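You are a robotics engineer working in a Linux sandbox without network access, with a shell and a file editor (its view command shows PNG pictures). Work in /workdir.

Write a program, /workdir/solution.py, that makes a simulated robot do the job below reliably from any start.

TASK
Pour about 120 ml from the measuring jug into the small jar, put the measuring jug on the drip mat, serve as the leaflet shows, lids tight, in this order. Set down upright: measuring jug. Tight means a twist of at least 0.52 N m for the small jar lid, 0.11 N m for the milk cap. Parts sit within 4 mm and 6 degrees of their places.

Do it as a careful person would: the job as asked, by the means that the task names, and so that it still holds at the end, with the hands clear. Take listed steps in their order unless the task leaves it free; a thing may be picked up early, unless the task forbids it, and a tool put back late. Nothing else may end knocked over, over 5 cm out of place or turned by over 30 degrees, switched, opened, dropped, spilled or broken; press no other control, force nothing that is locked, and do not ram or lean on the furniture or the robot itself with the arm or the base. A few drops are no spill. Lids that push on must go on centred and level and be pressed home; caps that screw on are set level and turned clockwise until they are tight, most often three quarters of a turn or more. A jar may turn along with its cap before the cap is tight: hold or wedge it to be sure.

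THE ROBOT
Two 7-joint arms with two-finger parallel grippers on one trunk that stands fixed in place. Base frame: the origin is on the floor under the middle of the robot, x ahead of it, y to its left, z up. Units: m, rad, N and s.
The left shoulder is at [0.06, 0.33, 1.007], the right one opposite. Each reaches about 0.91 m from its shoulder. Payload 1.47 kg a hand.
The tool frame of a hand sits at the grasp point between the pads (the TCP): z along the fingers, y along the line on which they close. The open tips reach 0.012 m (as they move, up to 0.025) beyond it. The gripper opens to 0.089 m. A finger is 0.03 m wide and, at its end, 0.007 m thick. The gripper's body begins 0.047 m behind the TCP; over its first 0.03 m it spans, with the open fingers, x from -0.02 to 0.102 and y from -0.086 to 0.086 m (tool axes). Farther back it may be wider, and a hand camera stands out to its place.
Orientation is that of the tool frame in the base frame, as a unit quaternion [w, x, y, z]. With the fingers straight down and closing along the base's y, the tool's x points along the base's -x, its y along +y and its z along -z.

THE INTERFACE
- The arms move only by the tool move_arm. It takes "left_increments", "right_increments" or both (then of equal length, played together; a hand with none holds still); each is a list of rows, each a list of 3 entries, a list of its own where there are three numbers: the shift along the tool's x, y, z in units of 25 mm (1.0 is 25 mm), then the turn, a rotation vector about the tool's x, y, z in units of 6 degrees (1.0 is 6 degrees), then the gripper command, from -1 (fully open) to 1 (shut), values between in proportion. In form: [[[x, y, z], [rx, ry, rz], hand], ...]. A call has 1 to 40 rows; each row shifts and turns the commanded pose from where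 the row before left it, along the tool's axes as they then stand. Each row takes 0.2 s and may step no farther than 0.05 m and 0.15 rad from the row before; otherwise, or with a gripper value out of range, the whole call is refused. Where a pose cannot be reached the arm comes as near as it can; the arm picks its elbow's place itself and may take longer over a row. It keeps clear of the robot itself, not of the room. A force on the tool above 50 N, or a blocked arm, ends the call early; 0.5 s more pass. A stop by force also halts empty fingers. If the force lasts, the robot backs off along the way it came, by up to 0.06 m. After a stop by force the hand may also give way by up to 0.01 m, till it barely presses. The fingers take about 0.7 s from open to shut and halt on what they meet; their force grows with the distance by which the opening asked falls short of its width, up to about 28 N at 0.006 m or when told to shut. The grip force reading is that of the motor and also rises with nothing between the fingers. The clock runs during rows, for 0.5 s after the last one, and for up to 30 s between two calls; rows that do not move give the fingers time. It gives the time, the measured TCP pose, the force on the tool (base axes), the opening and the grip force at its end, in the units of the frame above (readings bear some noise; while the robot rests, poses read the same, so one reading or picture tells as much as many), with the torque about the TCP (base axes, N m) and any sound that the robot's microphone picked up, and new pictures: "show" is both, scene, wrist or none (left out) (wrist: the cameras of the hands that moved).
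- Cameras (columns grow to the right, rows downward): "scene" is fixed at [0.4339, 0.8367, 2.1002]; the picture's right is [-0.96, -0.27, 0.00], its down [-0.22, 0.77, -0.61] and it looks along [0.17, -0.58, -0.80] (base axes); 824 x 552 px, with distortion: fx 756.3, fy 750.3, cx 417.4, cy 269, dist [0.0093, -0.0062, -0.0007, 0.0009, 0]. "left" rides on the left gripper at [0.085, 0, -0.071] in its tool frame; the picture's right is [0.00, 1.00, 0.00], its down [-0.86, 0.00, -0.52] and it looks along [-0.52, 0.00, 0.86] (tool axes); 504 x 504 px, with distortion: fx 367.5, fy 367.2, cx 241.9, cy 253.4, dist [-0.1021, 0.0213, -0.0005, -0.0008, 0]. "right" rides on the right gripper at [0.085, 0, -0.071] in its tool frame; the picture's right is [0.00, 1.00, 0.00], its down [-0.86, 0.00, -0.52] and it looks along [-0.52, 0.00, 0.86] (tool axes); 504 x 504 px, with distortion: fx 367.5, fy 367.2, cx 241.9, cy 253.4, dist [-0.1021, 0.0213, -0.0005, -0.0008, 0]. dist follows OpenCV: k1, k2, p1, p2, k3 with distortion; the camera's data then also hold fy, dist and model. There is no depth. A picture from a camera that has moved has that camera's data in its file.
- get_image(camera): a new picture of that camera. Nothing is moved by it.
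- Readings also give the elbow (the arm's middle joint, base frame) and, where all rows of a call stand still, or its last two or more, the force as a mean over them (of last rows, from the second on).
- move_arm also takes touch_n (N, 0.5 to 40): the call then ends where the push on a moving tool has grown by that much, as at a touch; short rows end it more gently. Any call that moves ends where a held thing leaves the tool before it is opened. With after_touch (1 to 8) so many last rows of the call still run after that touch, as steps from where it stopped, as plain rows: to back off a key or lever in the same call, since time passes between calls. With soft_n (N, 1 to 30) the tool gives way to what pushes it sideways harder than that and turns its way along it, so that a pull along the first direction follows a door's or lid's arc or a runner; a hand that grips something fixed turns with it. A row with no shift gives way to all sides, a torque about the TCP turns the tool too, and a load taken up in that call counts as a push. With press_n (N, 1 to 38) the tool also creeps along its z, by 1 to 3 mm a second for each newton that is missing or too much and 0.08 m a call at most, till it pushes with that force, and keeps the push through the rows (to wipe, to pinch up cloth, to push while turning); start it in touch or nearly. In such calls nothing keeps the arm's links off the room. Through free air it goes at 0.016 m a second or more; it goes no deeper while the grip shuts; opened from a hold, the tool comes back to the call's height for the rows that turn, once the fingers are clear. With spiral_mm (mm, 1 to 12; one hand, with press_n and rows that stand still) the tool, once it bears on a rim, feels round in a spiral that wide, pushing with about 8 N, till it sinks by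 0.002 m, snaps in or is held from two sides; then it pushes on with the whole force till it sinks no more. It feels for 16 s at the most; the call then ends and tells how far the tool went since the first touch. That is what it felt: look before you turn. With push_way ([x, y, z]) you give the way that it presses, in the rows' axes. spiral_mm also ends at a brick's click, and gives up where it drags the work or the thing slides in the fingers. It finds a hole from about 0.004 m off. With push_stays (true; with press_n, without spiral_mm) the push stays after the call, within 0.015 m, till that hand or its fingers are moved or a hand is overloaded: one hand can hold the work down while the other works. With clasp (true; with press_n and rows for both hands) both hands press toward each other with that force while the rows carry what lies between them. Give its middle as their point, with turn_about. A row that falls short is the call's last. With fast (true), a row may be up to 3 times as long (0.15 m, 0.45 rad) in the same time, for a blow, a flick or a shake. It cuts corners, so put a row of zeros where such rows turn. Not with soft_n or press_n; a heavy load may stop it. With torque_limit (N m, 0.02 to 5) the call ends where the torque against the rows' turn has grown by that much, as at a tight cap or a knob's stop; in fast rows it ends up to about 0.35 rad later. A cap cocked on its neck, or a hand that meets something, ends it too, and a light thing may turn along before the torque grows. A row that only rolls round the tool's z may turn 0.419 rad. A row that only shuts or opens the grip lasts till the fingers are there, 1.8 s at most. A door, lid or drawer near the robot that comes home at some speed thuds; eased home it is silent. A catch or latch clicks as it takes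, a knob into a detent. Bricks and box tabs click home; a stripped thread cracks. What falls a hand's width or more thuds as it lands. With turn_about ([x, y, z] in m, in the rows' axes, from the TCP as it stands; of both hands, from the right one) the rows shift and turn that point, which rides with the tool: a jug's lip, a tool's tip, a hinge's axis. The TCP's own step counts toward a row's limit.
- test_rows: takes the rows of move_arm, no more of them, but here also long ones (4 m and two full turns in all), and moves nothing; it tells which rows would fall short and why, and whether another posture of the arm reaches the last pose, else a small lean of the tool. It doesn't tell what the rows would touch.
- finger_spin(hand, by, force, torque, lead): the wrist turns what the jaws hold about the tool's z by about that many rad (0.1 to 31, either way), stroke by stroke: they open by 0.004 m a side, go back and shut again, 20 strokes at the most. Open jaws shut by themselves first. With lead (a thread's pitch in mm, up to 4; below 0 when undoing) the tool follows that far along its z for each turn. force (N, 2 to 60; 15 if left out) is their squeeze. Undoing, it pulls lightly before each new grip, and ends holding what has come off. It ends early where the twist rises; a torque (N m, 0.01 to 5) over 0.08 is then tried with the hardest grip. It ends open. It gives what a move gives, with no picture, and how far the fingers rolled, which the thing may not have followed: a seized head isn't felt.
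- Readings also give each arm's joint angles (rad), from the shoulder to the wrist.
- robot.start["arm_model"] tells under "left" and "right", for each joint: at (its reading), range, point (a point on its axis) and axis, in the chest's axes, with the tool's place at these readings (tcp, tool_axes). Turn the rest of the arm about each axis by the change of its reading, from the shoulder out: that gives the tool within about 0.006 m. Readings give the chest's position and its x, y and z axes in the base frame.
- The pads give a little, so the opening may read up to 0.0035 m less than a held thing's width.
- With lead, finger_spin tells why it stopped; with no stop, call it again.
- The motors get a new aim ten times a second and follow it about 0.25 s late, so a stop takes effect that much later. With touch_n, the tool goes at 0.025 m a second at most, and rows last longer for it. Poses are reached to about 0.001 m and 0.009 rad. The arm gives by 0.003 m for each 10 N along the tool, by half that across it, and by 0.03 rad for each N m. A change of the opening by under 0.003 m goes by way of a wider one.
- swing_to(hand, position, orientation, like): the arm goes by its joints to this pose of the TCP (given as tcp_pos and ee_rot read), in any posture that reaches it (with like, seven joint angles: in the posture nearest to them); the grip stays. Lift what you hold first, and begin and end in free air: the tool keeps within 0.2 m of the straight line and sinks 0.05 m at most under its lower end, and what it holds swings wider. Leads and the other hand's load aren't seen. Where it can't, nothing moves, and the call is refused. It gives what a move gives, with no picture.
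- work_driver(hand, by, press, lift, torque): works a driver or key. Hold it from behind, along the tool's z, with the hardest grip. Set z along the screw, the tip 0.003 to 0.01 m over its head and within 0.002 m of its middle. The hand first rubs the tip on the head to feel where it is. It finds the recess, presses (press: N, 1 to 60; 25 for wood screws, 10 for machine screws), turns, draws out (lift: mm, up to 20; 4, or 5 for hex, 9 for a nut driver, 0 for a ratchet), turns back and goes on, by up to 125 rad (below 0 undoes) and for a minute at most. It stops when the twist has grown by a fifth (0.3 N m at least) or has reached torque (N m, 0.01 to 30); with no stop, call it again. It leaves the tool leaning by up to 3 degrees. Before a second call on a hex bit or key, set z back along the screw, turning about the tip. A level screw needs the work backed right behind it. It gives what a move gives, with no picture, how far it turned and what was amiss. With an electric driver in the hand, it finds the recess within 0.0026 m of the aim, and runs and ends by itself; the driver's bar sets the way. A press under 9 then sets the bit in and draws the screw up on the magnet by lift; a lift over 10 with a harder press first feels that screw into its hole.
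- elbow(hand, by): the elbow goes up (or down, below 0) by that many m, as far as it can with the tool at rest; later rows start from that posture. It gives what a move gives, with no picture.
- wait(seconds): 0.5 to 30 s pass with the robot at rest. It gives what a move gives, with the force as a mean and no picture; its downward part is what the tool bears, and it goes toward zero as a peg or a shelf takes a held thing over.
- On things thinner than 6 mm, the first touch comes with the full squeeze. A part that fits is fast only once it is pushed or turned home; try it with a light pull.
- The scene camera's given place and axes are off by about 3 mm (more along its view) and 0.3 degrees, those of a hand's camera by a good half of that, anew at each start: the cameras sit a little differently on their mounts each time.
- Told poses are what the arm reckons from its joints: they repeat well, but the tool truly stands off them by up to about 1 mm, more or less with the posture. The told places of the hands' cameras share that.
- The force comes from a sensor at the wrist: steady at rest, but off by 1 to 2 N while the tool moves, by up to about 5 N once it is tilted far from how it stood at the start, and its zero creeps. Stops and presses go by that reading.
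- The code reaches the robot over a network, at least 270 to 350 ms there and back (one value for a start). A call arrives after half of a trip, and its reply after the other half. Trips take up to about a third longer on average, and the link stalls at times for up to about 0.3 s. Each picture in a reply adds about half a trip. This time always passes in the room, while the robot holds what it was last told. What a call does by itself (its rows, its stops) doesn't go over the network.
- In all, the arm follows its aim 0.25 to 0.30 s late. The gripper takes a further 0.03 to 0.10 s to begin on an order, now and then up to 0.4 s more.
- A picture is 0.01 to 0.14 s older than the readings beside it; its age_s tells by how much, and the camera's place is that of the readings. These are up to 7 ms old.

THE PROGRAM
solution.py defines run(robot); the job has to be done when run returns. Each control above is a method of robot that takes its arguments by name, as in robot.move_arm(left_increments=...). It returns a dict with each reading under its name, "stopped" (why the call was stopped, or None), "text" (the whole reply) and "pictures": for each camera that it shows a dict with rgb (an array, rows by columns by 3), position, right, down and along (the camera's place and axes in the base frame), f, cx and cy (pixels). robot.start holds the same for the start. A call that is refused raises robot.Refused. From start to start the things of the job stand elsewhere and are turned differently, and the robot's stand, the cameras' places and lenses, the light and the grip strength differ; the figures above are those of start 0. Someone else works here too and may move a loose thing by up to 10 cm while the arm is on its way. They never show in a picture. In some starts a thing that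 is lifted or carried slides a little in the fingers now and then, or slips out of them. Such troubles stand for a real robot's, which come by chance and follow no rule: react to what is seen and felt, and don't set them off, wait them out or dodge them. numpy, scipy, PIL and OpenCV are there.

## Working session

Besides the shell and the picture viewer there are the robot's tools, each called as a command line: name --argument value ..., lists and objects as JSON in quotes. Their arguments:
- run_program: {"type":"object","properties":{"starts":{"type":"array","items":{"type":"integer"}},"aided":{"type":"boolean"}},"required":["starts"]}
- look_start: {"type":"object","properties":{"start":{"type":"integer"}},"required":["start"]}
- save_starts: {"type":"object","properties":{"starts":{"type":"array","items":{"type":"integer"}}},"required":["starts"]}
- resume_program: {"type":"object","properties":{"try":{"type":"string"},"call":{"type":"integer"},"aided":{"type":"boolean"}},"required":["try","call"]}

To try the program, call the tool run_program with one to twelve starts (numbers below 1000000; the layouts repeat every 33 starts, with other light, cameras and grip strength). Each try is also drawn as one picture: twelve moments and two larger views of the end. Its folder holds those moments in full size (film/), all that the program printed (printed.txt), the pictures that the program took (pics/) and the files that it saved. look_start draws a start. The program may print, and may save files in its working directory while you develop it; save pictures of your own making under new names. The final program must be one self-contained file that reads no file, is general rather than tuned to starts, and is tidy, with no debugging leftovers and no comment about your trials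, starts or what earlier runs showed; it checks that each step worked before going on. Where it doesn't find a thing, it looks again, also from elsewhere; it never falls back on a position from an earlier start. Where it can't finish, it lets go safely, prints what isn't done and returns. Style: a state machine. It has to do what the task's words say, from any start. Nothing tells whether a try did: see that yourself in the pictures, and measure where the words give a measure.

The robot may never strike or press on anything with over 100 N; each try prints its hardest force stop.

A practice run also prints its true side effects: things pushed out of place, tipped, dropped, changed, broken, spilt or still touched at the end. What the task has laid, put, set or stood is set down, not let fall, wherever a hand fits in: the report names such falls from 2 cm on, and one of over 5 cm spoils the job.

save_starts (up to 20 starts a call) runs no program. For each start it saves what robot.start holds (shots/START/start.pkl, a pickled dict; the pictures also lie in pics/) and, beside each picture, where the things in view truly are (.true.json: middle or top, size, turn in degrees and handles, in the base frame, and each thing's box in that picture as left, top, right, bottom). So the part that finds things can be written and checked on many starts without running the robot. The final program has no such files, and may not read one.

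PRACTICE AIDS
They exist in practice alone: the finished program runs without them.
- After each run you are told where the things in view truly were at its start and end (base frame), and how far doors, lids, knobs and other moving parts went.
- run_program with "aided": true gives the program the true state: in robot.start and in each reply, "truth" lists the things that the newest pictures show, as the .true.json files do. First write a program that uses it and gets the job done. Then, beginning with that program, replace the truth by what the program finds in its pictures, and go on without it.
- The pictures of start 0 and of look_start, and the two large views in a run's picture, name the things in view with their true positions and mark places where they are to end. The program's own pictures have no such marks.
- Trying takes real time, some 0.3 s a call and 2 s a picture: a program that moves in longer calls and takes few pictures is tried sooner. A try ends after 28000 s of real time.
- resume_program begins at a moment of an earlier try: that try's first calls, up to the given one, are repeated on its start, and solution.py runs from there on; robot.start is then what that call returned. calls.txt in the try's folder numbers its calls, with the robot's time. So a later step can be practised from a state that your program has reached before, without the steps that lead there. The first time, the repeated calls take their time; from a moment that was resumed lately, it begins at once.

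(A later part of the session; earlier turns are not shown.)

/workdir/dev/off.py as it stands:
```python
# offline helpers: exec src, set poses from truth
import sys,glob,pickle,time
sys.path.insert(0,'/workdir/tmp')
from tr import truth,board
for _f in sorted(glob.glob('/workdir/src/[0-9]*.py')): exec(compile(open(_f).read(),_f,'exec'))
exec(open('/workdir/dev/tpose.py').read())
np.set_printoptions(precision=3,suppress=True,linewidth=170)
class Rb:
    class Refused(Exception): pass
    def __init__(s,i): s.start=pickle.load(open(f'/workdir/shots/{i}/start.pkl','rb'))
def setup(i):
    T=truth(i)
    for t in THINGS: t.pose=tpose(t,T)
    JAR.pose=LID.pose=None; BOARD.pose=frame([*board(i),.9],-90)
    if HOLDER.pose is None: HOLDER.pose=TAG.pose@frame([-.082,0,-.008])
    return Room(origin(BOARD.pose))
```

```bash
cd /workdir && cat src/40_vision.py && sed -n 1,400p src/38_looks.py
```

```text
# ------------------------------------------------------------------------------------------------- vision

STRAY = 0.13
CERTAIN, SURE, LIKELY = 0.62, 0.52, 0.35
HANDLE_SEEN = 22
JAR_FLOOR, JAR_ML_PER_M = 0.0062, 2700
FILLINGS = np.arange(0, 190, 0.5)
RAY = np.cumsum(np.minimum(1.5 * 1.25 ** np.arange(40), 5)) * MM
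# Two convex pieces of a finger, by their corners: half its breadth, out from the pad, back from the tip (mm).
FINGER_PIECES = [[(15.5, 0, 0), (15.5, 8, 0), (15.5, 0, 40), (15.5, 14, 40), (8, 15, 9)],
                 [(18, 3, 38), (12, 21, 32), (14, 40, 62), (18, 3, 50)]]


def sample(image, pixels):
    """An image's values at pixel positions; zero outside of it."""
    flat = pixels.reshape(-1, 2).astype(np.float32)
    sheet = np.zeros((len(flat) // 256 + 1, 256, 2), np.float32)
    sheet.reshape(-1, 2)[:len(flat)] = flat
    values = cv2.remap(image, sheet, None, cv2.INTER_LINEAR)
    return values.reshape((-1,) + image.shape[2:])[:len(flat)].reshape(pixels.shape[:-1] + image.shape[2:])


def blurred(image, sigma):
    return cv2.GaussianBlur(image, (0, 0), sigma)


def likeness(seen, colours):
    """How well colours that are seen agree with the given ones, which glare may have paled."""
    colours = np.asarray(colours)
    miss = seen - colours
    paling = (np.array(WHITE) - colours) * (0.5, 0.5, 0)
    share = np.clip((miss * paling).sum(-1) / ((paling ** 2).sum(-1) + 1e-6), -0.3, 1)
    miss = miss - share[..., None] * paling
    tolerance = 0.06 + 0.15 * norm(colours[..., :2])
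    return np.exp(-0.5 * ((norm(miss[..., :2]) / tolerance) ** 2 + (miss[..., 2] / 0.5) ** 2))


def distinctness(seen, colour, background):
    """How much more like a colour than like their background the colours that are seen are."""
    lead = likeness(seen, colour) - np.maximum(likeness(seen, background), likeness(seen, BARE))
    return np.clip(lead / (1.01 - likeness(np.array(colour), background)), 0, 1)


class Picture:
    """A camera's picture, with its edges, its colours, and the parts of it that the robot itself covers."""

    def __init__(self, data, camera, arm):
        self.axes, self.eye = camera[:3, :3].T, origin(camera)
        self.arm, self.tool = arm, arm and arm.pose
        self.focal = np.array([data["f"], data.get("fy", data["f"])])
        self.centre = np.array([data["cx"], data["cy"]]) - 0.5
        self.distortion = data.get("dist", np.zeros(5))
        self.rgb = np.asarray(data["rgb"], np.float32)
        self.tones = np.log(blurred(self.rgb, 1.2) + 6) @ np.array([[1, 0, 1 / 3], [-1, -1, 1 / 3], [0, 1, 1 / 3]], "f")
        self.counter_tone = None
        smooth = blurred(self.rgb, 0.7)
        self.slopes = [cv2.Sobel(smooth, -1, dx, 1 - dx, scale=1 / 8) for dx in (1, 0)]
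        gx, gy = self.slopes
        xx, xy, yy = (blurred((a * b).sum(2), 0.8) for a, b in ((gx, gx), (gx, gy), (gy, gy)))
        self.faint = (3 * np.percentile(xx + yy, 30) + (blurred(self.rgb.mean(2), 3) / 50) ** 2).astype("f")
        self.edges = blurred(np.dstack([xx - yy, 2 * xy]) / (xx + yy + self.faint)[..., None], 1.2)
        self.free_depth = np.full(self.rgb.shape[:2], 9, np.float32)

    def project(self, points):
        local = (points - self.eye) @ self.axes.T
        depth = np.maximum(local[..., 2], 1e-3)
        x, y = np.clip(local[..., 0] / depth, -3, 3), np.clip(local[..., 1] / depth, -3, 3)
        k1, k2, p1, p2, k3 = self.distortion
        r = np.minimum(x * x + y * y, 1.5)
        gain = 1 + r * (k1 + r * (k2 + r * k3)) + 2 * (p1 * y + p2 * x)
        return np.stack([x * gain + p2 * r, y * gain + p1 * r], -1) * self.focal + self.centre

    def depth(self, points):
        return (points - self.eye) @ self.axes[2]

    def shows(self, points):
        depth = self.depth(points)
        return (depth > 0.03) & (depth < sample(self.free_depth, np.round(self.project(points))))

    def cover_balls(self, centres, radii):
        depths, pixels = self.depth(centres), self.project(centres)
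        for i in np.argsort(-depths):
            if depths[i] > radii[i]:
                cv2.circle(self.free_depth, pixels[i].astype(int).tolist(), int(self.focal[0] * radii[i] / depths[i]) + 2,
                           float(depths[i] - radii[i]), -1)

    def cover_fingers(self, tool, width):
        for side, piece in itertools.product((-1, 1), FINGER_PIECES):
            corners = [(sign * half * MM, side * (width / 2 + out * MM), tip_reach(width) - back * MM)
                       for half, out, back in piece for sign in (-1, 1)]
            if piece is FINGER_PIECES[1]:
                corners += [(x, side * y, -0.06) for x in (-0.02, 0.02) for y in (0.012, 0.07)]
            hull = cv2.convexHull(self.project(apply(tool, corners)).astype(np.int32))
            cv2.fillConvexPoly(self.free_depth, hull, 0)
            cv2.polylines(self.free_depth, [hull], True, 0, 5)

    def colours(self, points):
        return np.maximum(sample(self.tones, self.project(points)) - self.counter_tone, (-9, -0.6, -9))


class Outline:
    """The lines and patches of a thing that a picture would show if the thing had a given pose."""

    def __init__(self, look, pose, picture, others):
        self.picture = picture
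        eye = apply(inverse(pose), picture.eye)
        middles, spans, radii, slopes = np.split(look.lines, [3, 6, 7], 1)
        axes = unit(spans)
        along = ((eye - middles) * axes).sum(1, keepdims=True)
        toward = eye - middles - along * axes
        cosine = (abs(radii) + slopes * along) / np.maximum(norm(toward), 1e-9)[:, None]
        sine = np.sign(radii) * np.sqrt(np.maximum(1 - cosine ** 2, 0))
        outward = cosine * unit(toward) + sine * np.cross(axes, unit(toward))
        spots, normals, colours = np.split(look.patches, 3, 1)
        areas = (normals * unit(eye - spots)).sum(1) - 0.25 * norm(normals)
        points = np.concatenate([middles + abs(radii) * outward, spots])
        seen = np.concatenate([abs(cosine[:, 0]) < 1, areas > 0]) & picture.shows(apply(pose, points))
        rays = points[seen, None] + unit(eye - points[seen])[:, None] * RAY[:, None]
        hidden = look.contains(rays, -0.0003)
        for other, place in others:
            a, b = apply(pose, look.middle) - picture.eye, apply(place, other.middle) - picture.eye
            if len(rays) and norm(unit(a) - unit(b)) < look.extent / norm(a) + other.extent / norm(b):
                hidden |= other.contains(apply(inverse(place) @ pose, rays), 0.0)
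        seen[seen] = ~hidden.any(1)
        points, lines, patches = apply(pose, points), seen[:len(middles)], seen[len(middles):]
        self.points, self.spots = points[:len(middles)][lines], points[len(middles):][patches]
        self.cores = apply(pose, middles[lines])
        self.colours, self.areas = colours[patches], areas[patches] / (areas[patches].sum() + 1e-9)
        spans = (spans + slopes * outward * norm(spans)[:, None])[lines] @ pose[:3, :3].T
        strokes = picture.project(self.points + spans / 2) - picture.project(self.points - spans / 2)
        self.lengths, self.normals = norm(strokes), unit(strokes[:, ::-1] * (1, -1))

    def on_edges(self, shifts):
        """The share of the lines that run near edges, for each shift of the thing."""
        nx, ny = self.normals.T
        wanted = np.column_stack([nx * nx - ny * ny, 2 * nx * ny]) * self.lengths[:, None] / (self.lengths.sum() + 1e-9)
        return (sample(self.picture.edges, self.picture.project(self.points + shifts[:, None])) * wanted).sum((1, 2))

    def in_colour(self, shifts=np.zeros(3)):
        """The share of the patches that have their colour, for each shift of the thing."""
        if not len(self.spots):
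            return 0.5
        return likeness(self.picture.colours(self.spots + shifts[..., None, :]), self.colours) @ self.areas

    def sharpness(self):
        """For each line, how clearly it lies on an edge."""
        misses, clarity = self.misses(2.5)
        return clarity * np.exp(-(misses / 1.5) ** 2)

    def glassiness(self):
        """For each line, how much it looks like the rim of glass: a faint edge, dark on the line or pale inside it."""
        across = self.picture.project(self.points)[:, None] + np.arange(-3, 4)[:, None] * self.normals[:, None]
        light = np.log(sample(self.picture.rgb, across).mean(2) + 6)
        dark = light @ (0.22, 0.28, -0.25, -0.5, -0.25, 0.28, 0.22) / (0.06 + abs(light @ (1, 1, 0, 0, 0, -1, -1)))
        inward = 0.55 * (self.cores - self.points)
        red, blue, bright = (self.picture.colours(self.points + inward) - self.picture.colours(self.points - inward)).T
        faint = np.exp(-(bright / 0.3) ** 2 - ((blue - red) / 0.5) ** 2)
        return 2 * self.sharpness() * faint * np.clip(np.maximum(dark, (blue - red) / 0.11), -1, 1)

    def closeness(self):
        """The share of the lines that lie right on edges, once a small error of the camera's aim is allowed for."""
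        misses, clarity = self.misses(2.5)
        weighted = self.normals.T * clarity * self.lengths
        aim = np.linalg.solve(weighted @ self.normals + 0.1 * self.lengths.sum() * np.eye(2), weighted @ misses)
        return np.average(clarity * np.exp(-((misses - self.normals @ aim) / 1.5) ** 2), weights=self.lengths)

    def misses(self, reach):
        """For each line, how many pixels off the best edge within reach is, and how clear that edge is."""
        picture, steps = self.picture, np.arange(-reach - 1, reach + 1.1, 0.5)
        pixels = picture.project(self.points)
        across = pixels[:, None] + steps[:, None] * self.normals[:, None]
        along = (self.normals[:, ::-1] * (1, -1) * np.clip(self.lengths / 3, 0.7, 2)[:, None])[:, None]
        gx, gy = (sum(sample(slope, across + k * along) for k in (-1, 0, 1)) / 3 for slope in picture.slopes)
        nx, ny = self.normals.T[:, :, None, None]
        strength, skew = norm(gx * nx + gy * ny), norm(gx * ny - gy * nx)
        before, here, after = strength[:, :-2], strength[:, 1:-1], strength[:, 2:]
        peaks = here * ((here >= before) & (here > after) & (here > 1.5 * skew[:, 1:-1]))
        best = np.arange(len(pixels)), np.argmax(np.sqrt(peaks) * np.exp(-(steps[1:-1] / reach) ** 2), 1)
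        fraction = (after - before)[best] / np.maximum(2 * (2 * here - before - after)[best], 1e-6)
        clarity = peaks[best] ** 2 / (peaks[best] ** 2 + sample(picture.faint, pixels) + 1e-6)
        return steps[1:-1][best[1]] + 0.5 * np.clip(fraction, -0.5, 0.5), clarity

    def rates(self, pivot):
        """How many pixels each line moves across itself as the thing shifts, and as it turns about a point."""
        pixels = self.picture.project(self.points)
        shifts = np.stack([((self.picture.project(self.points + 1e-5 * axis) - pixels) * self.normals).sum(1) / 1e-5
                           for axis in (X, Y, Z)], 1)
        return np.hstack([shifts, np.cross(self.points - pivot, shifts)])


class Freedom:
    """How far a pose may be off: shifts (mm) along, and turns (degrees) about, the axes of a frame."""

    def __init__(self, shifts, turns, axes=np.eye(3), pivot=None):
        both = np.kron(np.eye(2), axes)
        self.stiffness = both @ np.diag(np.concatenate([np.array(shifts) * MM, np.radians(turns)]) ** -2) @ both.T
        self.pivot = pivot


RESTING = Freedom((30, 30, 0.3), (0.15, 0.15, 20))
LEANING = Freedom((30, 30, 6), (15, 15, 20))


class Match:
    """How well pictures bear out a pose of a thing."""

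    def __init__(self, pose, outlines):
        self.pose = pose
        lengths = np.array([outline.lengths.sum() for outline in outlines])
        lines, colours = np.array([(outline.closeness(), outline.in_colour()) for outline in outlines]).reshape(-1, 2).T
        self.length = lengths.sum()
        self.lines, self.colours = lines @ lengths / (self.length + 20), colours @ lengths / (self.length + 20)
        self.quality = 0.7 * self.lines + 0.3 * self.colours
        self.evidence = (self.quality - 0.3) * np.sqrt(self.length) * (1.1 if lean_of(pose) < 35 else 1)
        self.handle_seen = True


class Finder:
    """Fits the pose of one look to a set of pictures; others lists the looks and poses of what may hide it."""

    def __init__(self, look, pictures, others=()):
        self.look, self.pictures, self.others = look, pictures, others

    def outlines(self, pose):
        outlines = [Outline(self.look, pose, picture, self.others) for picture in self.pictures]
        return [outline for outline in outlines if outline.lengths.sum() > 1]

    def match(self, pose):
        return Match(pose, self.outlines(pose))

    def scan(self, poses, shifts):
        """The poses, each moved by the shift that suits it best; the likeliest first."""
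        found = []
        for pose in poses:
            total, length = np.zeros(len(shifts)), 20
            for outline in self.outlines(pose):
                merit = 0.75 * outline.on_edges(shifts) + 0.25 * outline.in_colour(shifts) - 0.2
                total += merit * outline.lengths.sum()
                length += outline.lengths.sum()
            found.append((total.max() / np.sqrt(length), shifted(pose, shifts[np.argmax(total)])))
        return [pose for _, pose in sorted(found, key=lambda entry: -entry[0])]

    def refine(self, pose, freedom=RESTING, expected=None, reaches=(5, 4, 3, 2.5, 2)):
        """Draws the outline onto the pictures' edges, by least squares."""
        expected = pose if expected is None else expected
        anchor = self.look.middle if freedom.pivot is None else apply(inverse(expected), freedom.pivot)
        for reach in reaches:
            outlines, pivot = self.outlines(pose), apply(pose, anchor)
            if not outlines:
                break
            misses, clarity = np.hstack([outline.misses(reach) for outline in outlines])
            rates = np.concatenate([outline.rates(pivot) for outline in outlines])
            trust = clarity * np.concatenate([outline.lengths for outline in outlines]) / 8
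            drift = np.concatenate([pivot - apply(expected, anchor), expected[:3, :3] @ turn_between(expected, pose)])
            step = np.zeros(6)
            for scale in reach, reach / 2, reach / 3:
                weighted = rates.T * trust / (1 + ((misses - rates @ step) / scale) ** 2)
                step = np.linalg.solve(weighted @ rates + freedom.stiffness,
                                       weighted @ misses - freedom.stiffness @ drift)
            pose = shifted(turned(pose, step[3:], np.degrees(norm(step[3:])), pivot), step[:3])
        return self.match(pose)


def patch_of(reach, step, across=X, along=Y):
    """Shifts that fill a disc."""
    return np.array([a * across + b * along for a, b in itertools.product(spaced(reach, step), repeat=2)
                     if np.hypot(a, b) < reach + step / 2])


# ---------------------------------------------------------------------------------------- how things look

# Colours, against that of the counter: log red over green, log blue over green, log brightness.
BARE, WHITE, CREAM, GREY = (0, 0, 0), (-0.13, 0.21, 0.45), (-0.08, 0.15, 0.35), (-0.06, 0.15, -0.37)
RED, GREEN, BLUE, YELLOW = (0.86, 0.13, -0.7), (-1.19, -0.27, -0.5), (-0.81, 0.81, -0.3), (0.1, -0.6, -0.15)
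ORANGE, BROWN, TEAK, BIRCH = (0.5, -0.6, -0.7), (0.16, -0.04, -0.95), (0.23, -0.21, -0.53), (0.12, -0.2, -0.2)
STEEL, BLACK = (-0.05, 0.11, -0.15), (-0.09, 0.2, -0.8)


def pieces(corners, step):
    """Middles and spans of the pieces that a chain of straight lines falls into."""
    corners = np.array(corners, float)
    counts = np.ceil(norm(np.diff(corners, axis=0)) / step).astype(int)
    stops = np.concatenate([np.linspace(a, b, count, endpoint=False)
                            for a, b, count in zip(corners, corners[1:], counts)] + [corners[-1:]])
    return (stops[1:] + stops[:-1]) / 2, np.diff(stops, axis=0)


class Look:
    """The lines and colours that a thing shows; it is described in mm.

    A line is a short piece of a cone's side: middle, span, radius (its sign picks the side) and slope.
    A patch is a piece of surface: middle, normal times area, and colour. The core is where the thing's
    main colour is found however it lies: height, extent along the base's x and y, and colour.
    """

    def __init__(self, step, core=None):
        self.step, self.core = step, core
        self.middle, self.extent = np.zeros(3), 0.0
        self.lines, self.patches = np.zeros((0, 8)), np.zeros((0, 9))
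        self.profile, self.boxes = None, []

    def add_lines(self, middles, spans, radii, slopes):
        radii, slopes = np.broadcast_arrays(radii, slopes, middles[:, 0])[:2]
        for side in (1, -1) if radii.any() else (1,):
            rows = np.column_stack([middles * MM, spans * MM, side * radii * MM, slopes])
            self.lines = np.concatenate([self.lines, rows])
        self.middle = (self.lines[:, :3].min(0) + self.lines[:, :3].max(0)) / 2
        self.extent = (norm(self.lines[:, :3] - self.middle) + self.lines[:, 6]).max()
        return self

    def add_patches(self, middles, normals, colour):
        self.patches = np.concatenate([self.patches, np.hstack(np.broadcast_arrays(middles * MM, normals, colour))])
        return self

    def wire(self, *corners, radius=0.0):
        return self.add_lines(*pieces(corners, self.step), radius, 0.0)

    def ring(self, radius, z, x=0.0, y=0.0):
        count = max(16, int(np.ceil(2 * np.pi * radius / min(self.step, 4))))
        return self.wire(*(x, y, z) + radius / np.cos(np.pi / count) * direction(np.linspace(0, 360, count + 1)))

    def oblong(self, left, right, near, far, z, corner=1.0):
        for y in near, far:
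            self.wire((left + corner, y, z), (right - corner, y, z))
        for x in left, right:
            self.wire((x, near + corner, z), (x, far - corner, z))
        return self

    def box(self, left, right, half, low, high, colour, corner=1.0):
        self.boxes.append(slab(left, right, half, low, high))
        x, y = np.meshgrid((left + right) / 2 + spaced((right - left) / 2 - 8, 20), spaced(half - 8, 20))
        self.add_patches(np.column_stack([x.ravel(), y.ravel(), high + 0 * x.ravel()]), Z, colour)
        return self.oblong(left, right, -half, half, high, corner)

    def wall(self, *profile, colour=None):
        """A turned surface; its profile is a list of radii and heights, anticlockwise round the material."""
        (radii, heights), (outward, upward) = (part.T for part in pieces(profile, self.step))
        steep = upward > 0
        self.add_lines(np.outer(heights[steep], Z), np.outer(upward[steep], Z), radii[steep],
                       outward[steep] / upward[steep])
        radial = direction(np.arange(0, 360, 30))
        for (radius, z), (out, up) in zip(*pieces(profile, 3 * self.step)) if colour else ():
            self.add_patches(radius * radial + z * Z, radius * (up * radial - out * Z), colour)
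        return self

    def solid(self, *profile):
        """Makes a turned body opaque."""
        self.profile = np.array(profile).T * MM
        return self

    def contains(self, points, margin):
        inside = distance_to(self.boxes, points, 0.01) < margin
        if self.profile is not None:
            radii, heights = self.profile
            z = points[..., 2]
            inside |= ((norm(points[..., :2]) < np.interp(z, heights, radii) + margin)
                       & (z > heights[0] - margin) & (z < heights[-1] + margin))
        return inside


def closure(look, radius, low, colour):
    top = low + 14
    return (look.solid((radius, low), (radius, top)).ring(radius, low + 0.8).ring(radius - 0.1, top)
            .wall((radius, low + 1), (radius, top - 1), colour=colour).wall((radius - 2, top), (0, top), colour=colour))


def jar_handle(look):
    return look.wire((34, 0, 73.5), (48, 0, 73.8), (53.5, 0, 70), (55.3, 0, 63), (55.3, 0, 42), (53.5, 0, 36),
                     (48, 0, 32.3), (34, 0, 28.3), radius=4.9)


def jug_handle(look):
    return look.wire((46, 0, 112), (58, 0, 111), (65, 0, 107), (68.5, 0, 100), (68.5, 0, 68), (63.5, 0, 35), radius=4.7)


def glass_jar(look):
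    return jar_handle(look).wall((31.7, 4), (31.7, 77)).ring(31.3, 0.7)


def serving_board():
    look = Look(5, (26, 116, 300, TEAK)).box(-150, 150, 58, 0, 26, TEAK).oblong(14, 66, -43.45, -37.15, 26)
    for part, diameter in (JAR, 66.5), (BOTTLE, 42), (VIAL, 30), (STRAW, 13.5), (STIRRER, 9.5):
        look.ring(diameter / 2, 26, *PLACES[part][1][:2, 3] / MM)
    return look


LOOKS = {
    BOARD: serving_board(),
    HOLDER: Look(6, (8, 64, 440, WHITE)).box(-220, 220, 32, 0, 8, WHITE).box(150, 218, 16, 8, 30, WHITE)
    .box(52, 113, 10, 8, 18, WHITE),
    MAT: Look(5, (4, 110, 110, RED)).box(-55, 55, 55, 0, 6, RED, corner=10),
    JUG: jug_handle(Look(4, (20, 60, 60, GREY))).wall((33, 2), (36, 34), colour=GREY).wall((36, 34), (42.5, 116))
    .ring(32.7, 0.3).ring(44.3, 121),
    CLOSED_JAR: closure(glass_jar(Look(4, (100, 56, 56, GREEN))), 31.3, 91, GREEN),
    JAR: glass_jar(Look(4)).wall((28.2, 88), (28.2, 101)).ring(28.2, 102).ring(25.4, 102).ring(31.7, 78),
    LID: closure(Look(3, (10, 56, 56, GREEN)), 31.3, 0, GREEN).ring(29.5, 0),
    CAP: closure(Look(2.5, (10, 28, 28, BLUE)), 16.25, 0, BLUE).ring(14, 0),
    BOTTLE: Look(2.5, (22, 32, 32, CREAM)).solid((19, 0), (20, 2), (20, 45), (12.4, 58), (12, 74))
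    .wall((20, 2), (20, 45), (13, 57), colour=CREAM).wall((12.35, 60), (12.35, 73), colour=WHITE)
    .ring(19.7, 1.5).ring(12, 74).ring(8.8, 74),
    VIAL: Look(2.5, (16, 22, 22, ORANGE)).solid((14, 0), (14, 46), (11.6, 53), (11.6, 62))
    .wall((14, 1), (14, 44), colour=ORANGE).wall((14, 46), (11.6, 53), (11.6, 62), colour=WHITE)
    .ring(13.8, 1).ring(14, 46).ring(11.4, 62).ring(8.1, 62),
    CORK: Look(2, (13, 18, 18, BROWN)).solid((7.2, 0), (7.5, 8.9), (12, 9), (12, 19.5), (10.5, 21))
    .wall((7.5, 0), (7.5, 9), colour=BIRCH).wall((7.5, 9), (12, 9), (12, 19.5), (0, 19.5), colour=BROWN)
    .ring(7, 0).ring(12, 9.1).ring(11.8, 19.6),
    COLLAR: Look(2.5, (14, 34, 34, YELLOW)).solid((18.4, 0), (18.4, 18))
    .wall((18.4, 0), (18.4, 18), (8, 18), colour=YELLOW).ring(18.4, 0.6).ring(18.2, 18).ring(6, 18),
    STRAW: Look(4, (6, 10, 10, STEEL)).solid((6, 0), (6, 160)).wall((6, 0), (6, 160), colour=STEEL)
    .ring(6, 0).ring(5.2, 160),
    STIRRER: Look(3, (5, 8, 8, BIRCH)).solid((4, 0), (4, 129), (7, 131), (7, 150)).wall((4, 0), (4, 128), colour=BIRCH)
    .wall((7, 132), (7, 148), colour=BIRCH).ring(4, 0).ring(6.6, 149.6),
    TAG: Look(2.5, (5, 40, 40, BLACK)).box(-25, 25, 2.5, 0, 46, BLACK).oblong(-25, 25, -2.5, 2.5, 0)}
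for corner_x, corner_y in itertools.product((-25, 25), (-2.5, 2.5)):
    LOOKS[TAG].wire((corner_x, corner_y, 1), (corner_x, corner_y, 45))
    LOOKS[TAG].add_patches(np.array([(corner_x / 2, corner_y, z) for z in (8, 20)]), corner_y * Y, BLACK)
# A handle is looked for only where it stands out from its vessel.
HANDLES = {JUG: (jug_handle(Look(4)), Look(4).solid((36, 0), (46, 122)))}
HANDLES[JAR] = HANDLES[CLOSED_JAR] = (jar_handle(Look(1.5)), Look(4).solid((35, -2), (35, 107)))
# The outline of the wide open fingers, in the tool frame.
FINGERS = Look(2)
for mirror, ends in itertools.product((1, -1), [
        ((9.7, 45, 11.8), (-12.3, 45, 11.8)), ((-15.5, 45, 7.3), (-15.5, 45, -17.7)),
        ((13.7, 47.5, 12.6), (13.7, 52, 12.6)), ((13.7, 53.35, 9.3), (13.7, 53.35, 2.3))]):
    FINGERS.wire(*np.array(ends) * (1, mirror, 1))
```

```bash
cd /workdir && sed -n 1,135p src/30_motion.py; cat dev/main.py dev/log.py dev/vis.py dev/crop.py
```

```text
# ------------------------------------------------------------------------------------------------- motion

class Setback(Exception):
    """A step did not work out; the state machine looks again and has another go."""


class Plan:
    """One of several offered strokes, with the postures along it and its cost."""

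    def __init__(self, arm, index, stroke, trail, cost):
        self.arm, self.index, self.stroke, self.cost = arm, index, stroke, cost
        self.trail, self.first, self.last = trail, trail[0], trail[-1]

    def space(self, hand):
        """Centres and radii of balls that cover all the room that the arm takes up in this stroke."""
        centres, radii = self.arm.outline(self.trail[np.linspace(0, len(self.trail) - 1, 5).astype(int)], hand)
        return centres.reshape(-1, 3), np.tile(radii, len(centres))


class Arm:
    """Plans and makes the moves of one arm so that it stays clear of the room and of the other arm.

    held is the thing in the hand, hold its pose in the tool frame, and grasp the way it was taken.
    While the hand is at close quarters with something, way_out is the shift that gets it clear.
    """

    def __init__(self, robot, name, readings):
        self.robot, self.name, self.readings = robot, name, readings
        self.model = ArmModel(robot.start["arm_model"][name], robot.start["chest position"][2] * Z)
        self.other = None
        self.opening, self.settled = OPEN, True
        self.held = self.hold = self.grasp = self.way_out = None
        self.sounds = ""
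        self.random = np.random.default_rng(0)

    def reading(self, what):
        return np.array(self.readings[f"{self.name}_{what}"], float)

    @property
    def posture(self):
        return self.reading("joint angles")

    @property
    def width(self):
        return float(self.reading("width"))

    @property
    def pose(self):
        pose = frame(self.reading("tcp_pos"))
        pose[:3, :3] = Rotation.from_quat(np.roll(self.reading("ee_rot"), -1)).as_matrix()
        return pose

    def hand(self):
        """Balls round the gripper as it is now and round what it holds."""
        balls = hand_balls([self.width])
        return np.concatenate([balls, self.held.balls(self.hold)]) if self.held else balls

    def outline(self, posture=None, hand=None):
        """Centres and radii of all balls round this arm."""
        hand = self.hand() if hand is None else hand
        centres = self.model.centres(self.posture if posture is None else posture, hand)
        return centres, np.concatenate([self.model.balls, hand])[:, 3]

    # Planning

    def gaps(self, postures, hand, blocks, other=None, margin=0.0):
        """Free distance of every ball in each posture from the room, the other arm and the arm itself."""
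        centres, radii = self.outline(postures, hand)
        gaps = distance_to(blocks, centres) - radii
        other = self.other.outline() if other is None else other
        gaps = np.minimum(gaps, distance_to_balls(*other, centres) - radii - BODY_MARGIN) - margin
        links = np.concatenate([self.model.links, np.full(len(hand), TOOL)])
        for outer, inner in ((links >= 5, links <= 2), (links == TOOL, (links == 3) | (links == 4))):
            outer = outer & (radii > 0.012)
            apart = norm(centres[..., outer, None, :] - centres[..., None, inner, :]) - radii[inner]
            gaps[..., outer] = np.minimum(gaps[..., outer], apart.min(-1) - radii[outer] + ARM_MARGIN)
        return gaps

    @staticmethod
    def crowding(gaps, balls):
        """Cost of being near to things; infinite on contact."""
        cost = np.sqrt(np.exp(-2 * np.maximum(gaps, 0) / balls[:, 4]).sum(-1))
        return np.where(gaps.min(-1) > 0, 3 * cost, np.inf)

    def effort(self, postures, hand, blocks, other=None):
        balls = np.concatenate([self.model.balls, hand])
        return self.model.strain(postures) + self.crowding(self.gaps(postures, hand, blocks, other), balls)

    def rate(self, strokes, hand, blocks, costs=0.0, other=None, near=None, breadth=60):
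        """Plans for those of the strokes (lists of key poses) that the arm can make, the best first."""
        strokes = np.array(strokes)
        if not len(strokes):
            return []
        near = self.posture if near is None else near
        paths = densify(strokes)
        costs = np.zeros(len(strokes)) + costs
        other = self.other.outline() if other is None else other
        palm = hand[:len(PALM_BALLS)]
        first_guess = costs + np.maximum(
            self.crowding(distance_to(blocks, apply(paths, hand[:, :3])) - hand[:, 3], hand),
            self.crowding(distance_to_balls(*other, apply(paths, palm[:, :3])) - palm[:, 3] - BODY_MARGIN, palm)).max(1)
        free = np.flatnonzero(np.isfinite(first_guess))
        postures, owner = self.model.solve(strokes[free, -1])
        owner = free[owner]
        score = first_guess[owner] + self.model.strain(postures) + 0.15 * norm(postures - near)
        postures, owner = self.shortlist(postures, owner, score, breadth, 30)
        score = costs[owner] + self.effort(postures, hand, blocks, other) + 0.15 * norm(postures - near)
        postures, owner = self.shortlist(postures, owner, score, breadth, 4)
        if not len(owner):
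            return []
        trails = self.model.track(postures, paths[owner, ::-1])[:, ::-1]
        whole = np.isfinite(self.model.strain(trails)).all(1)
        trails, owner = trails[whole], owner[whole]
        score = costs[owner] + self.effort(trails, hand, blocks, other).max(1) + 0.15 * norm(trails[:, 0] - near)
        plans = {}
        for i in np.argsort(score):
            if np.isfinite(score[i]) and owner[i] not in plans:
                plans[owner[i]] = Plan(self, owner[i], strokes[owner[i]], trails[i], score[i])
        return list(plans.values())

    @staticmethod
    def shortlist(postures, owner, score, owners, each):
        """The best few clearly different postures of each of the best owners."""
        order = np.argsort(score)
        order = order[np.isfinite(score[order])]
        cells = np.column_stack([owner[order], np.round(postures[order][:, [0, 2, 4]] / 0.45)])
        order = order[np.sort(np.unique(cells, axis=0, return_index=True)[1])]
        best = list(dict.fromkeys(owner[order]))[:owners]
        keep = np.array([i for number in best for i in order[owner[order] == number][:each]], int)
        return postures[keep], owner[keep]

    def swingable(self, starts, ends, upright):
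        """Whether straight joint moves keep the tool near its straight way, and the load upright."""
        tools = self.model.tool(np.linspace(starts, ends, 7))

def _err(t,pose):
    n=TNAME.get(t.name,t.name)
    if n not in _NEW or pose is None: return '?'
    p=tpose(t,_TR); d=(apply(pose,Z*t.height/2)-apply(p,Z*t.height/2))*1000
    return '(%.1f,%.1f,%.1f)'%tuple(d)+(f' yaw{wrap(yaw_of(pose)-yaw_of(p)):.1f}' if len(t.turns)==1 else '')+f" lean{lean_of(pose):.1f}/{_TR[n]['tilt']}"
_track=Eyes.track
def _w(s,t,pics,pose):
    m=_track(s,t,pics,pose); log(f'   TRACK {t.name} l{m.lines:.2f} c{m.colours:.2f} n{m.length:.0f} moved{((origin(m.pose)-origin(pose))*1000).round(1)} err{_err(t,m.pose)}'); return m
Eyes.track=_w
_inh=Eyes.in_hand
def _w(s,a,pic):
    h=_inh(s,a,pic); m=s.finder(a.held,[pic]).match(a.pose@h); log(f'   INHAND {a.held.name} l{m.lines:.2f} n{m.length:.0f} moved{((origin(h)-origin(a.hold))*1000).round(1)} {np.degrees(turn_between(a.hold,h)).round(1)} err{_err(a.held,a.pose@h)} was{_err(a.held,a.pose@a.hold)}'); return h
Eyes.in_hand=_w
_find=Eyes.find
def _w(s,t,pics,near=None):
    t0=time.process_time(); m=_find(s,t,pics,near); log(f'   FIND {t.name} {len(pics)}p',m and f'q{m.quality:.2f} h{m.handle_seen:d} {origin(m.pose).round(3)} err{_err(t,m.pose)}',f'cpu{time.process_time()-t0:.1f}'); return m
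Eyes.find=_w
_surf=Eyes.surfaces
def _w(pic):
    c=_surf(pic); log(f'   LEVEL {FILLINGS[np.argmax(c)]} {c.max():.2f} tilt{_J[0].tilt:.1f} before{_J[0].poured}'); return c
Eyes.surfaces=staticmethod(_w)
_J=[]; _print=print
def print(*a,**k):
    if 'file' not in k: _print('!!',*a,file=_LOG); a=(f"[#{_N[0]} pic{_N[1]}]",)+a
    _print(*a,**k)
def run(robot):
    savestart(robot)
    try: _J.append(Job(robot)); _J[0].run()
    except Exception: print(traceback.format_exc()[-900:])
    import resource; log('END cpu',round(time.process_time()),'real',round(time.time()-_T0),'MB',resource.getrusage(0).ru_maxrss//1000)

import os,json,time,traceback,pickle
np.set_printoptions(precision=4,suppress=True,linewidth=170)
def startno(): return int(os.getcwd().split('start')[-1].split('_')[0])
_LOG=open('log.txt','w',buffering=1); _T0=time.time(); _N=[0,0]; _TR={}; _NEW=set()
def log(*a): print(*a,file=_LOG)
def _ctx(n=3): return '/'.join([f.name for f in traceback.extract_stack()[:-2] if f.name not in('play','probe','stay','run','<module>','main','_w','_run_code','_run_module_as_main','call','_call','_shoot')][-n:])
_call0=Arm.call
def _call(self,control,**k):
    _N[0]+=1
    try: r=_call0(self,control,**k)
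    except self.robot.Refused as e: log('REFUSED',control,str(e)[:200]); raise
    h=self.name; n=len(k.get(h+'_increments',[]))
    ex={a:b for a,b in r.items() if not a.startswith(('left','right','chest','time_s','stop','text','pictures','truth','scene','arm_model'))}
    log(f"#{_N[0]} {r['time_s']:.1f} {h[0]} {_ctx()} n{n}",*[f'{a}={b:.3g}' for a,b in k.items() if a in('touch_n','press_n','torque_limit','spiral_mm')],*[str(r[h+'_'+a]).replace(' ','') for a in('tcp_pos','force','moment','width','grasp_force')],f"y{yaw_of(self.pose):.1f}",(r['stopped'] or '').split(': ',1)[-1][:60],ex or '',*[l for l in r['text'].split('\n') if any(w in l.lower() for w in('sound','click','thud','crack','heard','microph'))])
    return r
Arm.call=_call
def _shoot(s,arm=None):
    name=arm.name if arm else 'scene'
    if arm: arm.settle()
    r=s.robot.get_image(camera=name); _N[0]+=1; _N[1]+=1; T={t['name']:t for t in r.get('truth',[])}; _TR.update(T); _NEW.clear(); _NEW.update(T)
    d=r['pictures'][name]; os.makedirs('rec',exist_ok=True)
    pickle.dump(dict(cam=name,data={k:v for k,v in d.items() if k!='rgb'},truth=T,ctx=_ctx(4),readings={k:v for k,v in s.arms[0].readings.items() if k.startswith(('left','right'))},
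        poses={t.name:t.pose for t in THINGS},held={a.name:a.held and (a.held.name,a.hold) for a in s.arms}),open(f'rec/{_N[1]:03d}.pkl','wb'))
    log('PIC',_N[1],name,_ctx(),[k for k in r if k not in('pictures','truth','text')][:4] if _N[1]==1 else '')
    return s.develop(d,arm)
Eyes.shoot=_shoot
def savestart(robot):
    os.makedirs('rec',exist_ok=True); pickle.dump(dict(robot.start),open('rec/start.pkl','wb')); _TR.update({t['name']:t for t in robot.start.get('truth',[])})
# offline vision helpers
exec(open('/workdir/dev/off.py').read())
import json,os,re
CAM=None
def tool_of(d):
    A=np.array([d['right'],d['down'],d['along']],float); c,s=np.cos(np.radians(31.12)),np.sin(np.radians(31.12))
    M=np.array([[0,1,0],[-c,0,-s],[-s,0,c]]); p=np.eye(4); p[:3,:3]=A.T@M; p[:3,3]=np.array(d['position'])-p[:3,:3]@[.085,0,-.0706]; return p
def rawpic(f):
    f=f.replace('.png',''); d=json.load(open(f+'.json')); d['rgb']=cv2.imread(f+'.png')[:,:,::-1].copy(); return d
def draw(pic,items,s=2,g=.7,crop=None,mask=False,size=None,text=''):
    im=(255*(pic.rgb[:,:,::-1]/255.)**g).astype(np.uint8)
    if mask: im[pic.free_depth<8]=im[pic.free_depth<8]//2+np.array([60,0,0],np.uint8)
    o=np.zeros(2)
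    if crop is not None:
        P=np.concatenate([pic.project(ol.points) for ol in items]) if crop is True else pic.project(crop)
        if not len(P): P=np.array([[0,0],[500,500]])
        c=(P.min(0)+P.max(0))/2; h=(P.max(0)-P.min(0)).max()/2*1.15+10; o=c-h; s=size/(2*h)
        im=cv2.warpAffine(im,np.array([[s,0,-s*o[0]],[0,s,-s*o[1]]]),(size,size),flags=cv2.INTER_CUBIC)
    else: im=cv2.warpAffine(im,np.array([[s,0,0],[0,s,0.]]),(int(im.shape[1]*s),int(im.shape[0]*s)),flags=cv2.INTER_CUBIC)
    for ol in items:
        for p in pic.project(ol.points): cv2.circle(im,tuple(np.round((p-o)*s*16).astype(int).tolist()),11,(0,255,255),-1,cv2.LINE_AA,4)
    cv2.putText(im,text,(2,12),0,.42,(255,255,0),1)
    return im
def sheet(ims,cols,f='/workdir/tmp/m.png'):
    H=max(i.shape[0] for i in ims);W=max(i.shape[1] for i in ims); ims=[np.pad(i,((0,H-i.shape[0]),(0,W-i.shape[1]),(0,0))) for i in ims]
    while len(ims)%cols: ims.append(ims[0]*0)
    cv2.imwrite(f,np.vstack([np.hstack(ims[i:i+cols]) for i in range(0,len(ims),cols)]))
def runpics(run):
    """[(file, hand, tcp, width, truth dict, context)] for the logged shots of an experiment run"""
    out=[]; last={}; files=sorted(f for f in glob.glob(f'/workdir/runs/{run}/pics/*.png') if '/000_' not in f); L=open(f'/workdir/runs/{run}/log.txt').read().split('\n')
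    n=sum(l.startswith('PIC') for l in L); files=files[len(files)-n:]
    for l in L:
        m=re.match(r'[\d.]+ ([lr]) (\S+) .*?(\[.*?\]) \[.*?\] \[.*?\] ([\d.]+)',l)
        if m: last[m[1]]=(np.array(eval(m[3])),float(m[4]),m[2])
        if l.startswith('PIC'):
            _,k,h=l.split(); k=int(k); out.append((files[k-1],h,*last[h[0]],{t['name']:t for t in json.load(open(f'/workdir/runs/{run}/truth{k:03d}.json'))}))
    return out
class FakeArm:
    def __init__(s,name): s.name=name; s.held=None
    def outline(s): return np.array([[0,0,-5.]]),np.array([.01])
def replay(run):
    """pictures of an old experiment run, developed; yields (file,arm,picture,ctx,truth)"""
    i=int(run.split('start')[1]); setup(i%33); r=Rb(i%33); A={h:FakeArm(h) for h in('left','right')}
    for h,a in A.items():
        d=rawpic(f'/workdir/runs/008_start{i}/pics/000_{h}'); r.start['pictures'][h]=d; a.pose=tool_of(d); a.width=.0888
    e=Eyes(r,list(A.values())); e.room=Room(origin(BOARD.pose)); TT={}
    for h,a in A.items(): e.develop(r.start['pictures'][h],a)
    for f,h,tcp,w,ctx,T in runpics(run):
        a=A[h]; d=rawpic(f); a.pose=tool_of(d); a.width=w; TT.update(T)
        for t in THINGS:
            if t is not BOARD and tpose(t,TT) is not None: t.pose=tpose(t,TT)
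        if JAR.pose is not None and LID.pose is not None and norm(origin(LID.pose)-origin(JAR.pose)-.091*Z)<.0025: JAR.pose=LID.pose=None
        else: CLOSED_JAR.pose=None
        yield f,e,a,e.develop(d,a),ctx,T
BYNAME={t.name:t for t in THINGS}
class Rec:
    """exact replay of a run recorded by dev/log.py"""
    def __init__(s,run):
        s.dir=d=f'/workdir/runs/{run}'; s.start=pickle.load(open(d+'/rec/start.pkl','rb')); s.rd=dict(s.start); s.no=int(run.split('start')[1].split('_')[0])
        s.arms={h:Arm(s,h,s.rd) for h in('left','right')}; s.eyes=Eyes(s,list(s.arms.values()))
        s.recs=[pickle.load(open(f,'rb')) for f in sorted(glob.glob(d+'/rec/[0-9]*.pkl'))]
        s.files=sorted((f for f in glob.glob(d+'/pics/*.png') if '/000_' not in f),key=lambda f:int(f.split('/')[-1].split('_')[0]))[-len(s.recs):]
        for t in THINGS: t.pose=None
        s.first=[s.eyes.develop(s.start['pictures'][c],s.arms.get(c)) for c in('scene','left','right') if c in s.start['pictures']]
        s.eyes.room=Room(board(s.no%33)); s.T={t['name']:t for t in s.start.get('truth',[])}
    def pic(s,n,beliefs=True):
        r=s.recs[n-1]; s.rd.update(r['readings']); s.T.update(r['truth']); s.r=r; s.arm=s.arms.get(r['cam'])
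        if beliefs:
            for t in THINGS: t.pose=r['poses'].get(t.name)
        for h,a in s.arms.items(): a.held,a.hold=(BYNAME[r['held'][h][0]],r['held'][h][1]) if r['held'][h] else (None,None)
        return s.eyes.develop(dict(r['data'],rgb=cv2.imread(s.files[n-1])[:,:,::-1]),s.arm)
def runs(pat): return [d.split('/')[-1] for d in sorted(glob.glob('/workdir/runs/'+pat))]
# crop.py cols size run:pic:thing[!] ... zoomed on the thing; lower-case 'raw' suffix '?' draws no dots
exec(open('/workdir/dev/vis.py').read())
ims=[]; R={}
for a in sys.argv[3:]:
    run,n,nm=a.split(':'); run=run.replace('_','_start')
    if run not in R:
        R[run]=Rec(run)
        for k in range(1,9): R[run].pic(k)
    r=R[run]; p=r.pic(int(n))
    th=eval(nm.upper().rstrip('!?')); pose=tpose(th,r.T) if '!' in nm else next((x.pose@x.hold for x in r.arms.values() if x.held is th),th.pose)
    ol=Outline(LOOKS[th],pose,p,[]); ims.append(draw(p,[] if '?' in nm else [ol],crop=np.vstack([ol.points,origin(pose),apply(pose,Z*th.height)]),size=int(sys.argv[2]),text=a))
sheet(ims,int(sys.argv[1]))
```

```bash
cd /workdir && sed -n 135,310p src/30_motion.py; cat tmp/sl.py; cat dev/tpose.py
```

```text
        tools = self.model.tool(np.linspace(starts, ends, 7))
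        places = origin(tools)
        straying = norm(places - np.linspace(places[0], places[-1], 7)).max(0)
        sinking = np.minimum(places[0, :, 2], places[-1, :, 2]) - places[..., 2].min(0)
        axis, limit = upright or (Z, 180)
        return (straying < 0.15) & (sinking < 0.035) & ((tools[..., 2, :3] @ axis).min(0) >= np.cos(np.radians(limit)))

    def swing_cost(self, start, end, hand, blocks, floor):
        """Cost of a straight joint move; infinite if it is not clear."""
        span = abs(end - start).max()
        shares = np.linspace(0, 1, int(np.clip(span / 0.05, 7, 50)))[:, None]
        margin = SWING_MARGIN * min(span / 0.6, 1) * np.sqrt(4 * shares * (1 - shares))
        gaps = self.gaps(start + shares * (end - start), hand, blocks, margin=margin) - floor
        return 1 + span + self.crowding(gaps, np.concatenate([self.model.balls, hand])).max()

    def exits(self, posture, hand, blocks, floor):
        """The postures that straight moves of the tool lead to out of close quarters, and what these moves cost."""
        tool, lengths = self.model.tool(posture), np.arange(1, 13) * 0.015
        home, aside = unit(self.model.shoulder - origin(tool)), self.model.side * Y
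        ways = unit(np.array([Z, -tool[:3, 2], Z + home, 0.4 * Z + aside]))
        paths = np.array([[shifted(tool, length * way) for length in lengths] for way in ways])
        trails = self.model.track(np.tile(posture, (len(ways), 1)), paths)
        strides = abs(np.diff(trails, axis=1, prepend=np.tile(posture, (len(ways), 1, 1)))).max(2)
        sound = np.isfinite(self.model.strain(trails)) & (strides < 0.17)
        crowding = np.full(sound.shape, np.inf)
        gaps = self.gaps(np.vstack([posture, trails[sound]]), hand, blocks) - floor
        here, *crowding[sound] = self.crowding(gaps, np.concatenate([self.model.balls, hand]))
        costs = (0.6 + 5 * lengths + np.maximum.accumulate(np.maximum(crowding - here, 0), 1))[:, 2::3]
        return np.vstack([posture, trails[:, 2::3][np.isfinite(costs)]]), np.append(0.01, costs[np.isfinite(costs)])

    def route(self, goal, blocks, upright, count):
        """Postures to swing through, from an exit of this posture to an exit of the goal; or None.

        upright is an axis of the tool and how far it may lean. Of the swings between count stopovers, only
        those on the most promising way are checked, until a way turns out clear.
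        """
        start, hand = self.posture, self.hand()
        floor = np.minimum(self.gaps(np.array([start, goal]), hand, blocks).min(0) - 0.002, 0)
        (first, out), (last, home) = (self.exits(end, hand, blocks, floor) for end in (start, goal))
        stops = self.stopovers(start, goal, count, upright is None)
        nodes = np.concatenate([first, stops[self.effort(np.vstack([start, stops]), hand, blocks)[1:] < 4], last])
        i, j = np.triu_indices(len(nodes), 1)
        costs = np.full((len(nodes) + 2,) * 2, np.inf)
        costs[i, j] = costs[j, i] = np.where(self.swingable(nodes[i], nodes[j], upright),
                                             1.8 + abs(nodes[i] - nodes[j]).max(1), np.inf)
        costs[-2, :len(first)], costs[-2 - len(last):-2, -1] = out, home
        checked, failures, clear = np.zeros(costs.shape, bool), np.zeros(len(costs)), []
        while checked.sum() < 3 * count and len(clear) < 8:
            doubts = 0.5 * np.sqrt(np.outer(failures, failures)) + 0.1 * np.add.outer(failures, failures)
            totals, previous = dijkstra(costs + doubts * ~checked, indices=len(nodes), return_predecessors=True)
            if totals[-1] >= min((cost for cost, _ in clear), default=np.inf) - 0.01:
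                break
            way = [len(nodes) + 1]
            while way[0] != len(nodes):
                way.insert(0, previous[way[0]])
            for a, b in zip(way[1:], way[2:-1]):
                if not checked[a, b]:
                    cost = self.swing_cost(nodes[a], nodes[b], hand, blocks, floor)
                    failures[[a, b]] += cost > costs[a, b] + 0.5
                    costs[a, b], checked[a, b] = cost, True
            if np.isfinite(costs[way[:-1], way[1:]].sum()):
                clear.append((costs[way[:-1], way[1:]].sum(), way[1:-1]))
        return nodes[min(clear)[1]] if clear else None

    def stopovers(self, start, goal, count, may_tip):
        """Postures that hold the tool somewhere above the way between two postures."""
        a, b = self.model.tool(np.array([start, goal]))
        shares = np.clip(self.random.uniform(-0.15, 1.15, count), 0, 1)
        between = start + shares[:, None] * (goal - start)
        poses = np.array([blend(a, b, share) for share in shares])
        swung = self.model.tool(between)
        for i, pose in enumerate(poses):
            turn = swung[i, :3, :3] @ pose[:3, :3].T
            if not may_tip:
                turn = spin(Z * np.arctan2(turn[1, 0] - turn[0, 1], turn[0, 0] + turn[1, 1]))
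            pose[:3, :3] = turn @ pose[:3, :3]
        poses = shifted(poses, self.random.uniform([-0.15, -0.15, 0.02], [0.08, 0.15, 0.28], (count, 3)))
        postures, owner = self.model.solve(poses)
        return self.shortlist(postures, owner, norm(postures - between[owner]), count, 1)[0]

    # Moving

    def call(self, control, **arguments):
        before = self.pose
        reply = getattr(self.robot, control)(**arguments)
        self.readings.update(reply)
        self.sounds += str(reply.get("heard", ""))
        self.settled = norm(origin(self.pose) - origin(before)) < 0.0015 and norm(turn_between(before, self.pose)) < 0.01
        return reply

    def settle(self):
        """Lets the arm come to rest after a move."""
        if not self.settled:
            self.call("wait", seconds=0.5)

    def travel(self, goal, blocks, upright=None):
        """Swings to a posture; tells whether there was a way."""
        if abs(goal - self.posture).max() < 0.02:
            return True
        routes = (self.route(goal, blocks, upright, count) for count in (30, 100))
        stops = next((route for route in routes if route is not None), None)
        if stops is None:
            return False
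        self.glide(stops[0])
        for posture in stops[1:]:
            pose = self.model.tool(posture)
            quaternion = np.roll(Rotation.from_matrix(pose[:3, :3]).as_quat(), 1)
            try:
                reply = self.call("swing_to", hand=self.name, position=origin(pose).tolist(),
                                  orientation=quaternion.tolist(), like=posture.tolist())
            except self.robot.Refused:
                return False
            if reply["stopped"]:
                raise Setback(f"the {self.name} arm was stopped on its way: {reply['stopped']}")
        self.glide(goal)
        return True

    def glide(self, posture):
        """Moves the tool straight to where a posture has it."""
        if norm(origin(self.model.tool(posture)) - origin(self.pose)) > 0.012:
            self.move(self.model.tool(posture))

    def command(self):
        return float(np.clip(1 - 2 * self.opening / OPEN, -1, 1))

    def play(self, rows, **options):
        """Plays rows; returns the last reply."""
        for first in range(0, len(rows), 40):
            reply = self.call("move_arm", **{f"{self.name}_increments": rows[first:first + 40]}, **options)
            if reply["stopped"]:
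                break
        return reply

    def rows_through(self, poses, step, turn):
        rows, at = [], self.pose
        for pose in poses:
            count = steps_between(at, pose, step, turn)
            shift, twist = (origin(pose) - origin(at)) / count, turn_between(at, pose) / count
            for i in range(count):
                axes = at[:3, :3] @ spin(twist * i)
                rows.append([(shift @ axes / 0.025).tolist(), (np.degrees(twist) / 6).tolist(), self.command()])
            at = pose
        return rows

    def probe(self, *poses, step=0.02, turn=0.12, **options):
        """Moves the tool in straight lines through poses; the move may be stopped on the way."""
        return self.play(self.rows_through(poses, step, turn), **options)

    def move(self, *poses, **options):
        """A straight move that has to run to its end."""
        reply = self.probe(*poses, **options)
        if reply["stopped"]:
            raise Setback(f"the {self.name} hand was stopped: {reply['stopped']}")
        return reply

    def stay(self, rows=1, **options):
        return self.play([[[0, 0, 0], [0, 0, 0], self.command()]] * rows, **options)

    def grip(self, opening):
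        if opening != self.opening:
            self.opening = opening
            self.stay()

    def withdraw(self):
        if self.way_out is not None:
            way_out, self.way_out = self.way_out, None
            self.move(shifted(self.pose, way_out), step=0.01)

    def check_grip(self):
        if self.held and self.width < max(self.grasp.width - 0.008, self.grasp.width / 2):
            raise Setback(f"the {self.held.name} slipped out of the fingers")

exec(open('/workdir/dev/vis.py').read())
for run in runs('01[23]*'):
    L=open(f'/workdir/runs/{run}/log.txt').read().split('\n'); R=[pickle.load(open(f,'rb')) for f in sorted(glob.glob(f'/workdir/runs/{run}/rec/[0-9]*.pkl'))]
    def pose(r,h):
        p=frame(r['readings'][h+'_tcp_pos']); p[:3,:3]=Rotation.from_quat(np.roll(r['readings'][h+'_ee_rot'],-1)).as_matrix(); return p
    out=[]; pre=None
    for l in L:
        if l.startswith('PIC'):
            r=R[int(l.split()[1])-1]; h=r['cam']
            if 'pick/close_on' in l: pre=r; k=0
            elif 'look_in_hand' in l and pre:
                th=BYNAME[r['held'][h][0]]; n=TNAME.get(th.name,th.name); k+=1
                if k>2 or n not in pre['truth'] or n not in r['truth']: continue
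                g=pose(pre,h); g[:3,3]=tcp; a=apply(inverse(g),pre['truth'][n]['centre']); p=pose(r,h); b=apply(inverse(p),r['truth'][n]['centre'])
                d=(b-a)*(1,0,1); up=g[2,:3]; fw=np.cross(Y,up); t0,t1=pre['truth'][n]['tilt'],r['truth'][n]['tilt']; dp=np.degrees(np.arccos(np.clip(g[2,:3]@p[2,:3],-1,1)))
                if t0<3 and (norm(d)>.0022 or abs(t1-dp)>1.4): out.append(f'{th.name.split()[-1]}{k}#{l.split()[1]} up{d@up*1e3:.1f} fw{d@fw*1e3:.1f} tilt{t1}(tool{dp:.1f}) p{np.degrees(np.arctan2(-up[2],up[0])):.0f}')
        elif 'close_on/squeeze/grip' in l: tcp=eval(l.split()[5])
    print(run,*out,sep='\n   ')
TNAME={'closed jar':'small jar','jar lid':'small jar lid','milk bottle':'little milk bottle','cork':'vial cork','straw':'steel straw','stirrer':'wooden stirrer'}
def tpose(th,T):
    t=T.get(TNAME.get(th.name,th.name))
    if t is None: return None
    c=np.array(t['centre'],float)
    if th in(JUG,JAR,CLOSED_JAR): c=c-(.016 if th is JUG else .0158)*direction(t['yaw'])
    p=frame(c,t['yaw'])
    if t['tilt']>8: p=turned(p,p[:3,1],t['tilt'])
    return backed(p,(JAR if th is CLOSED_JAR else th).height/2)
```

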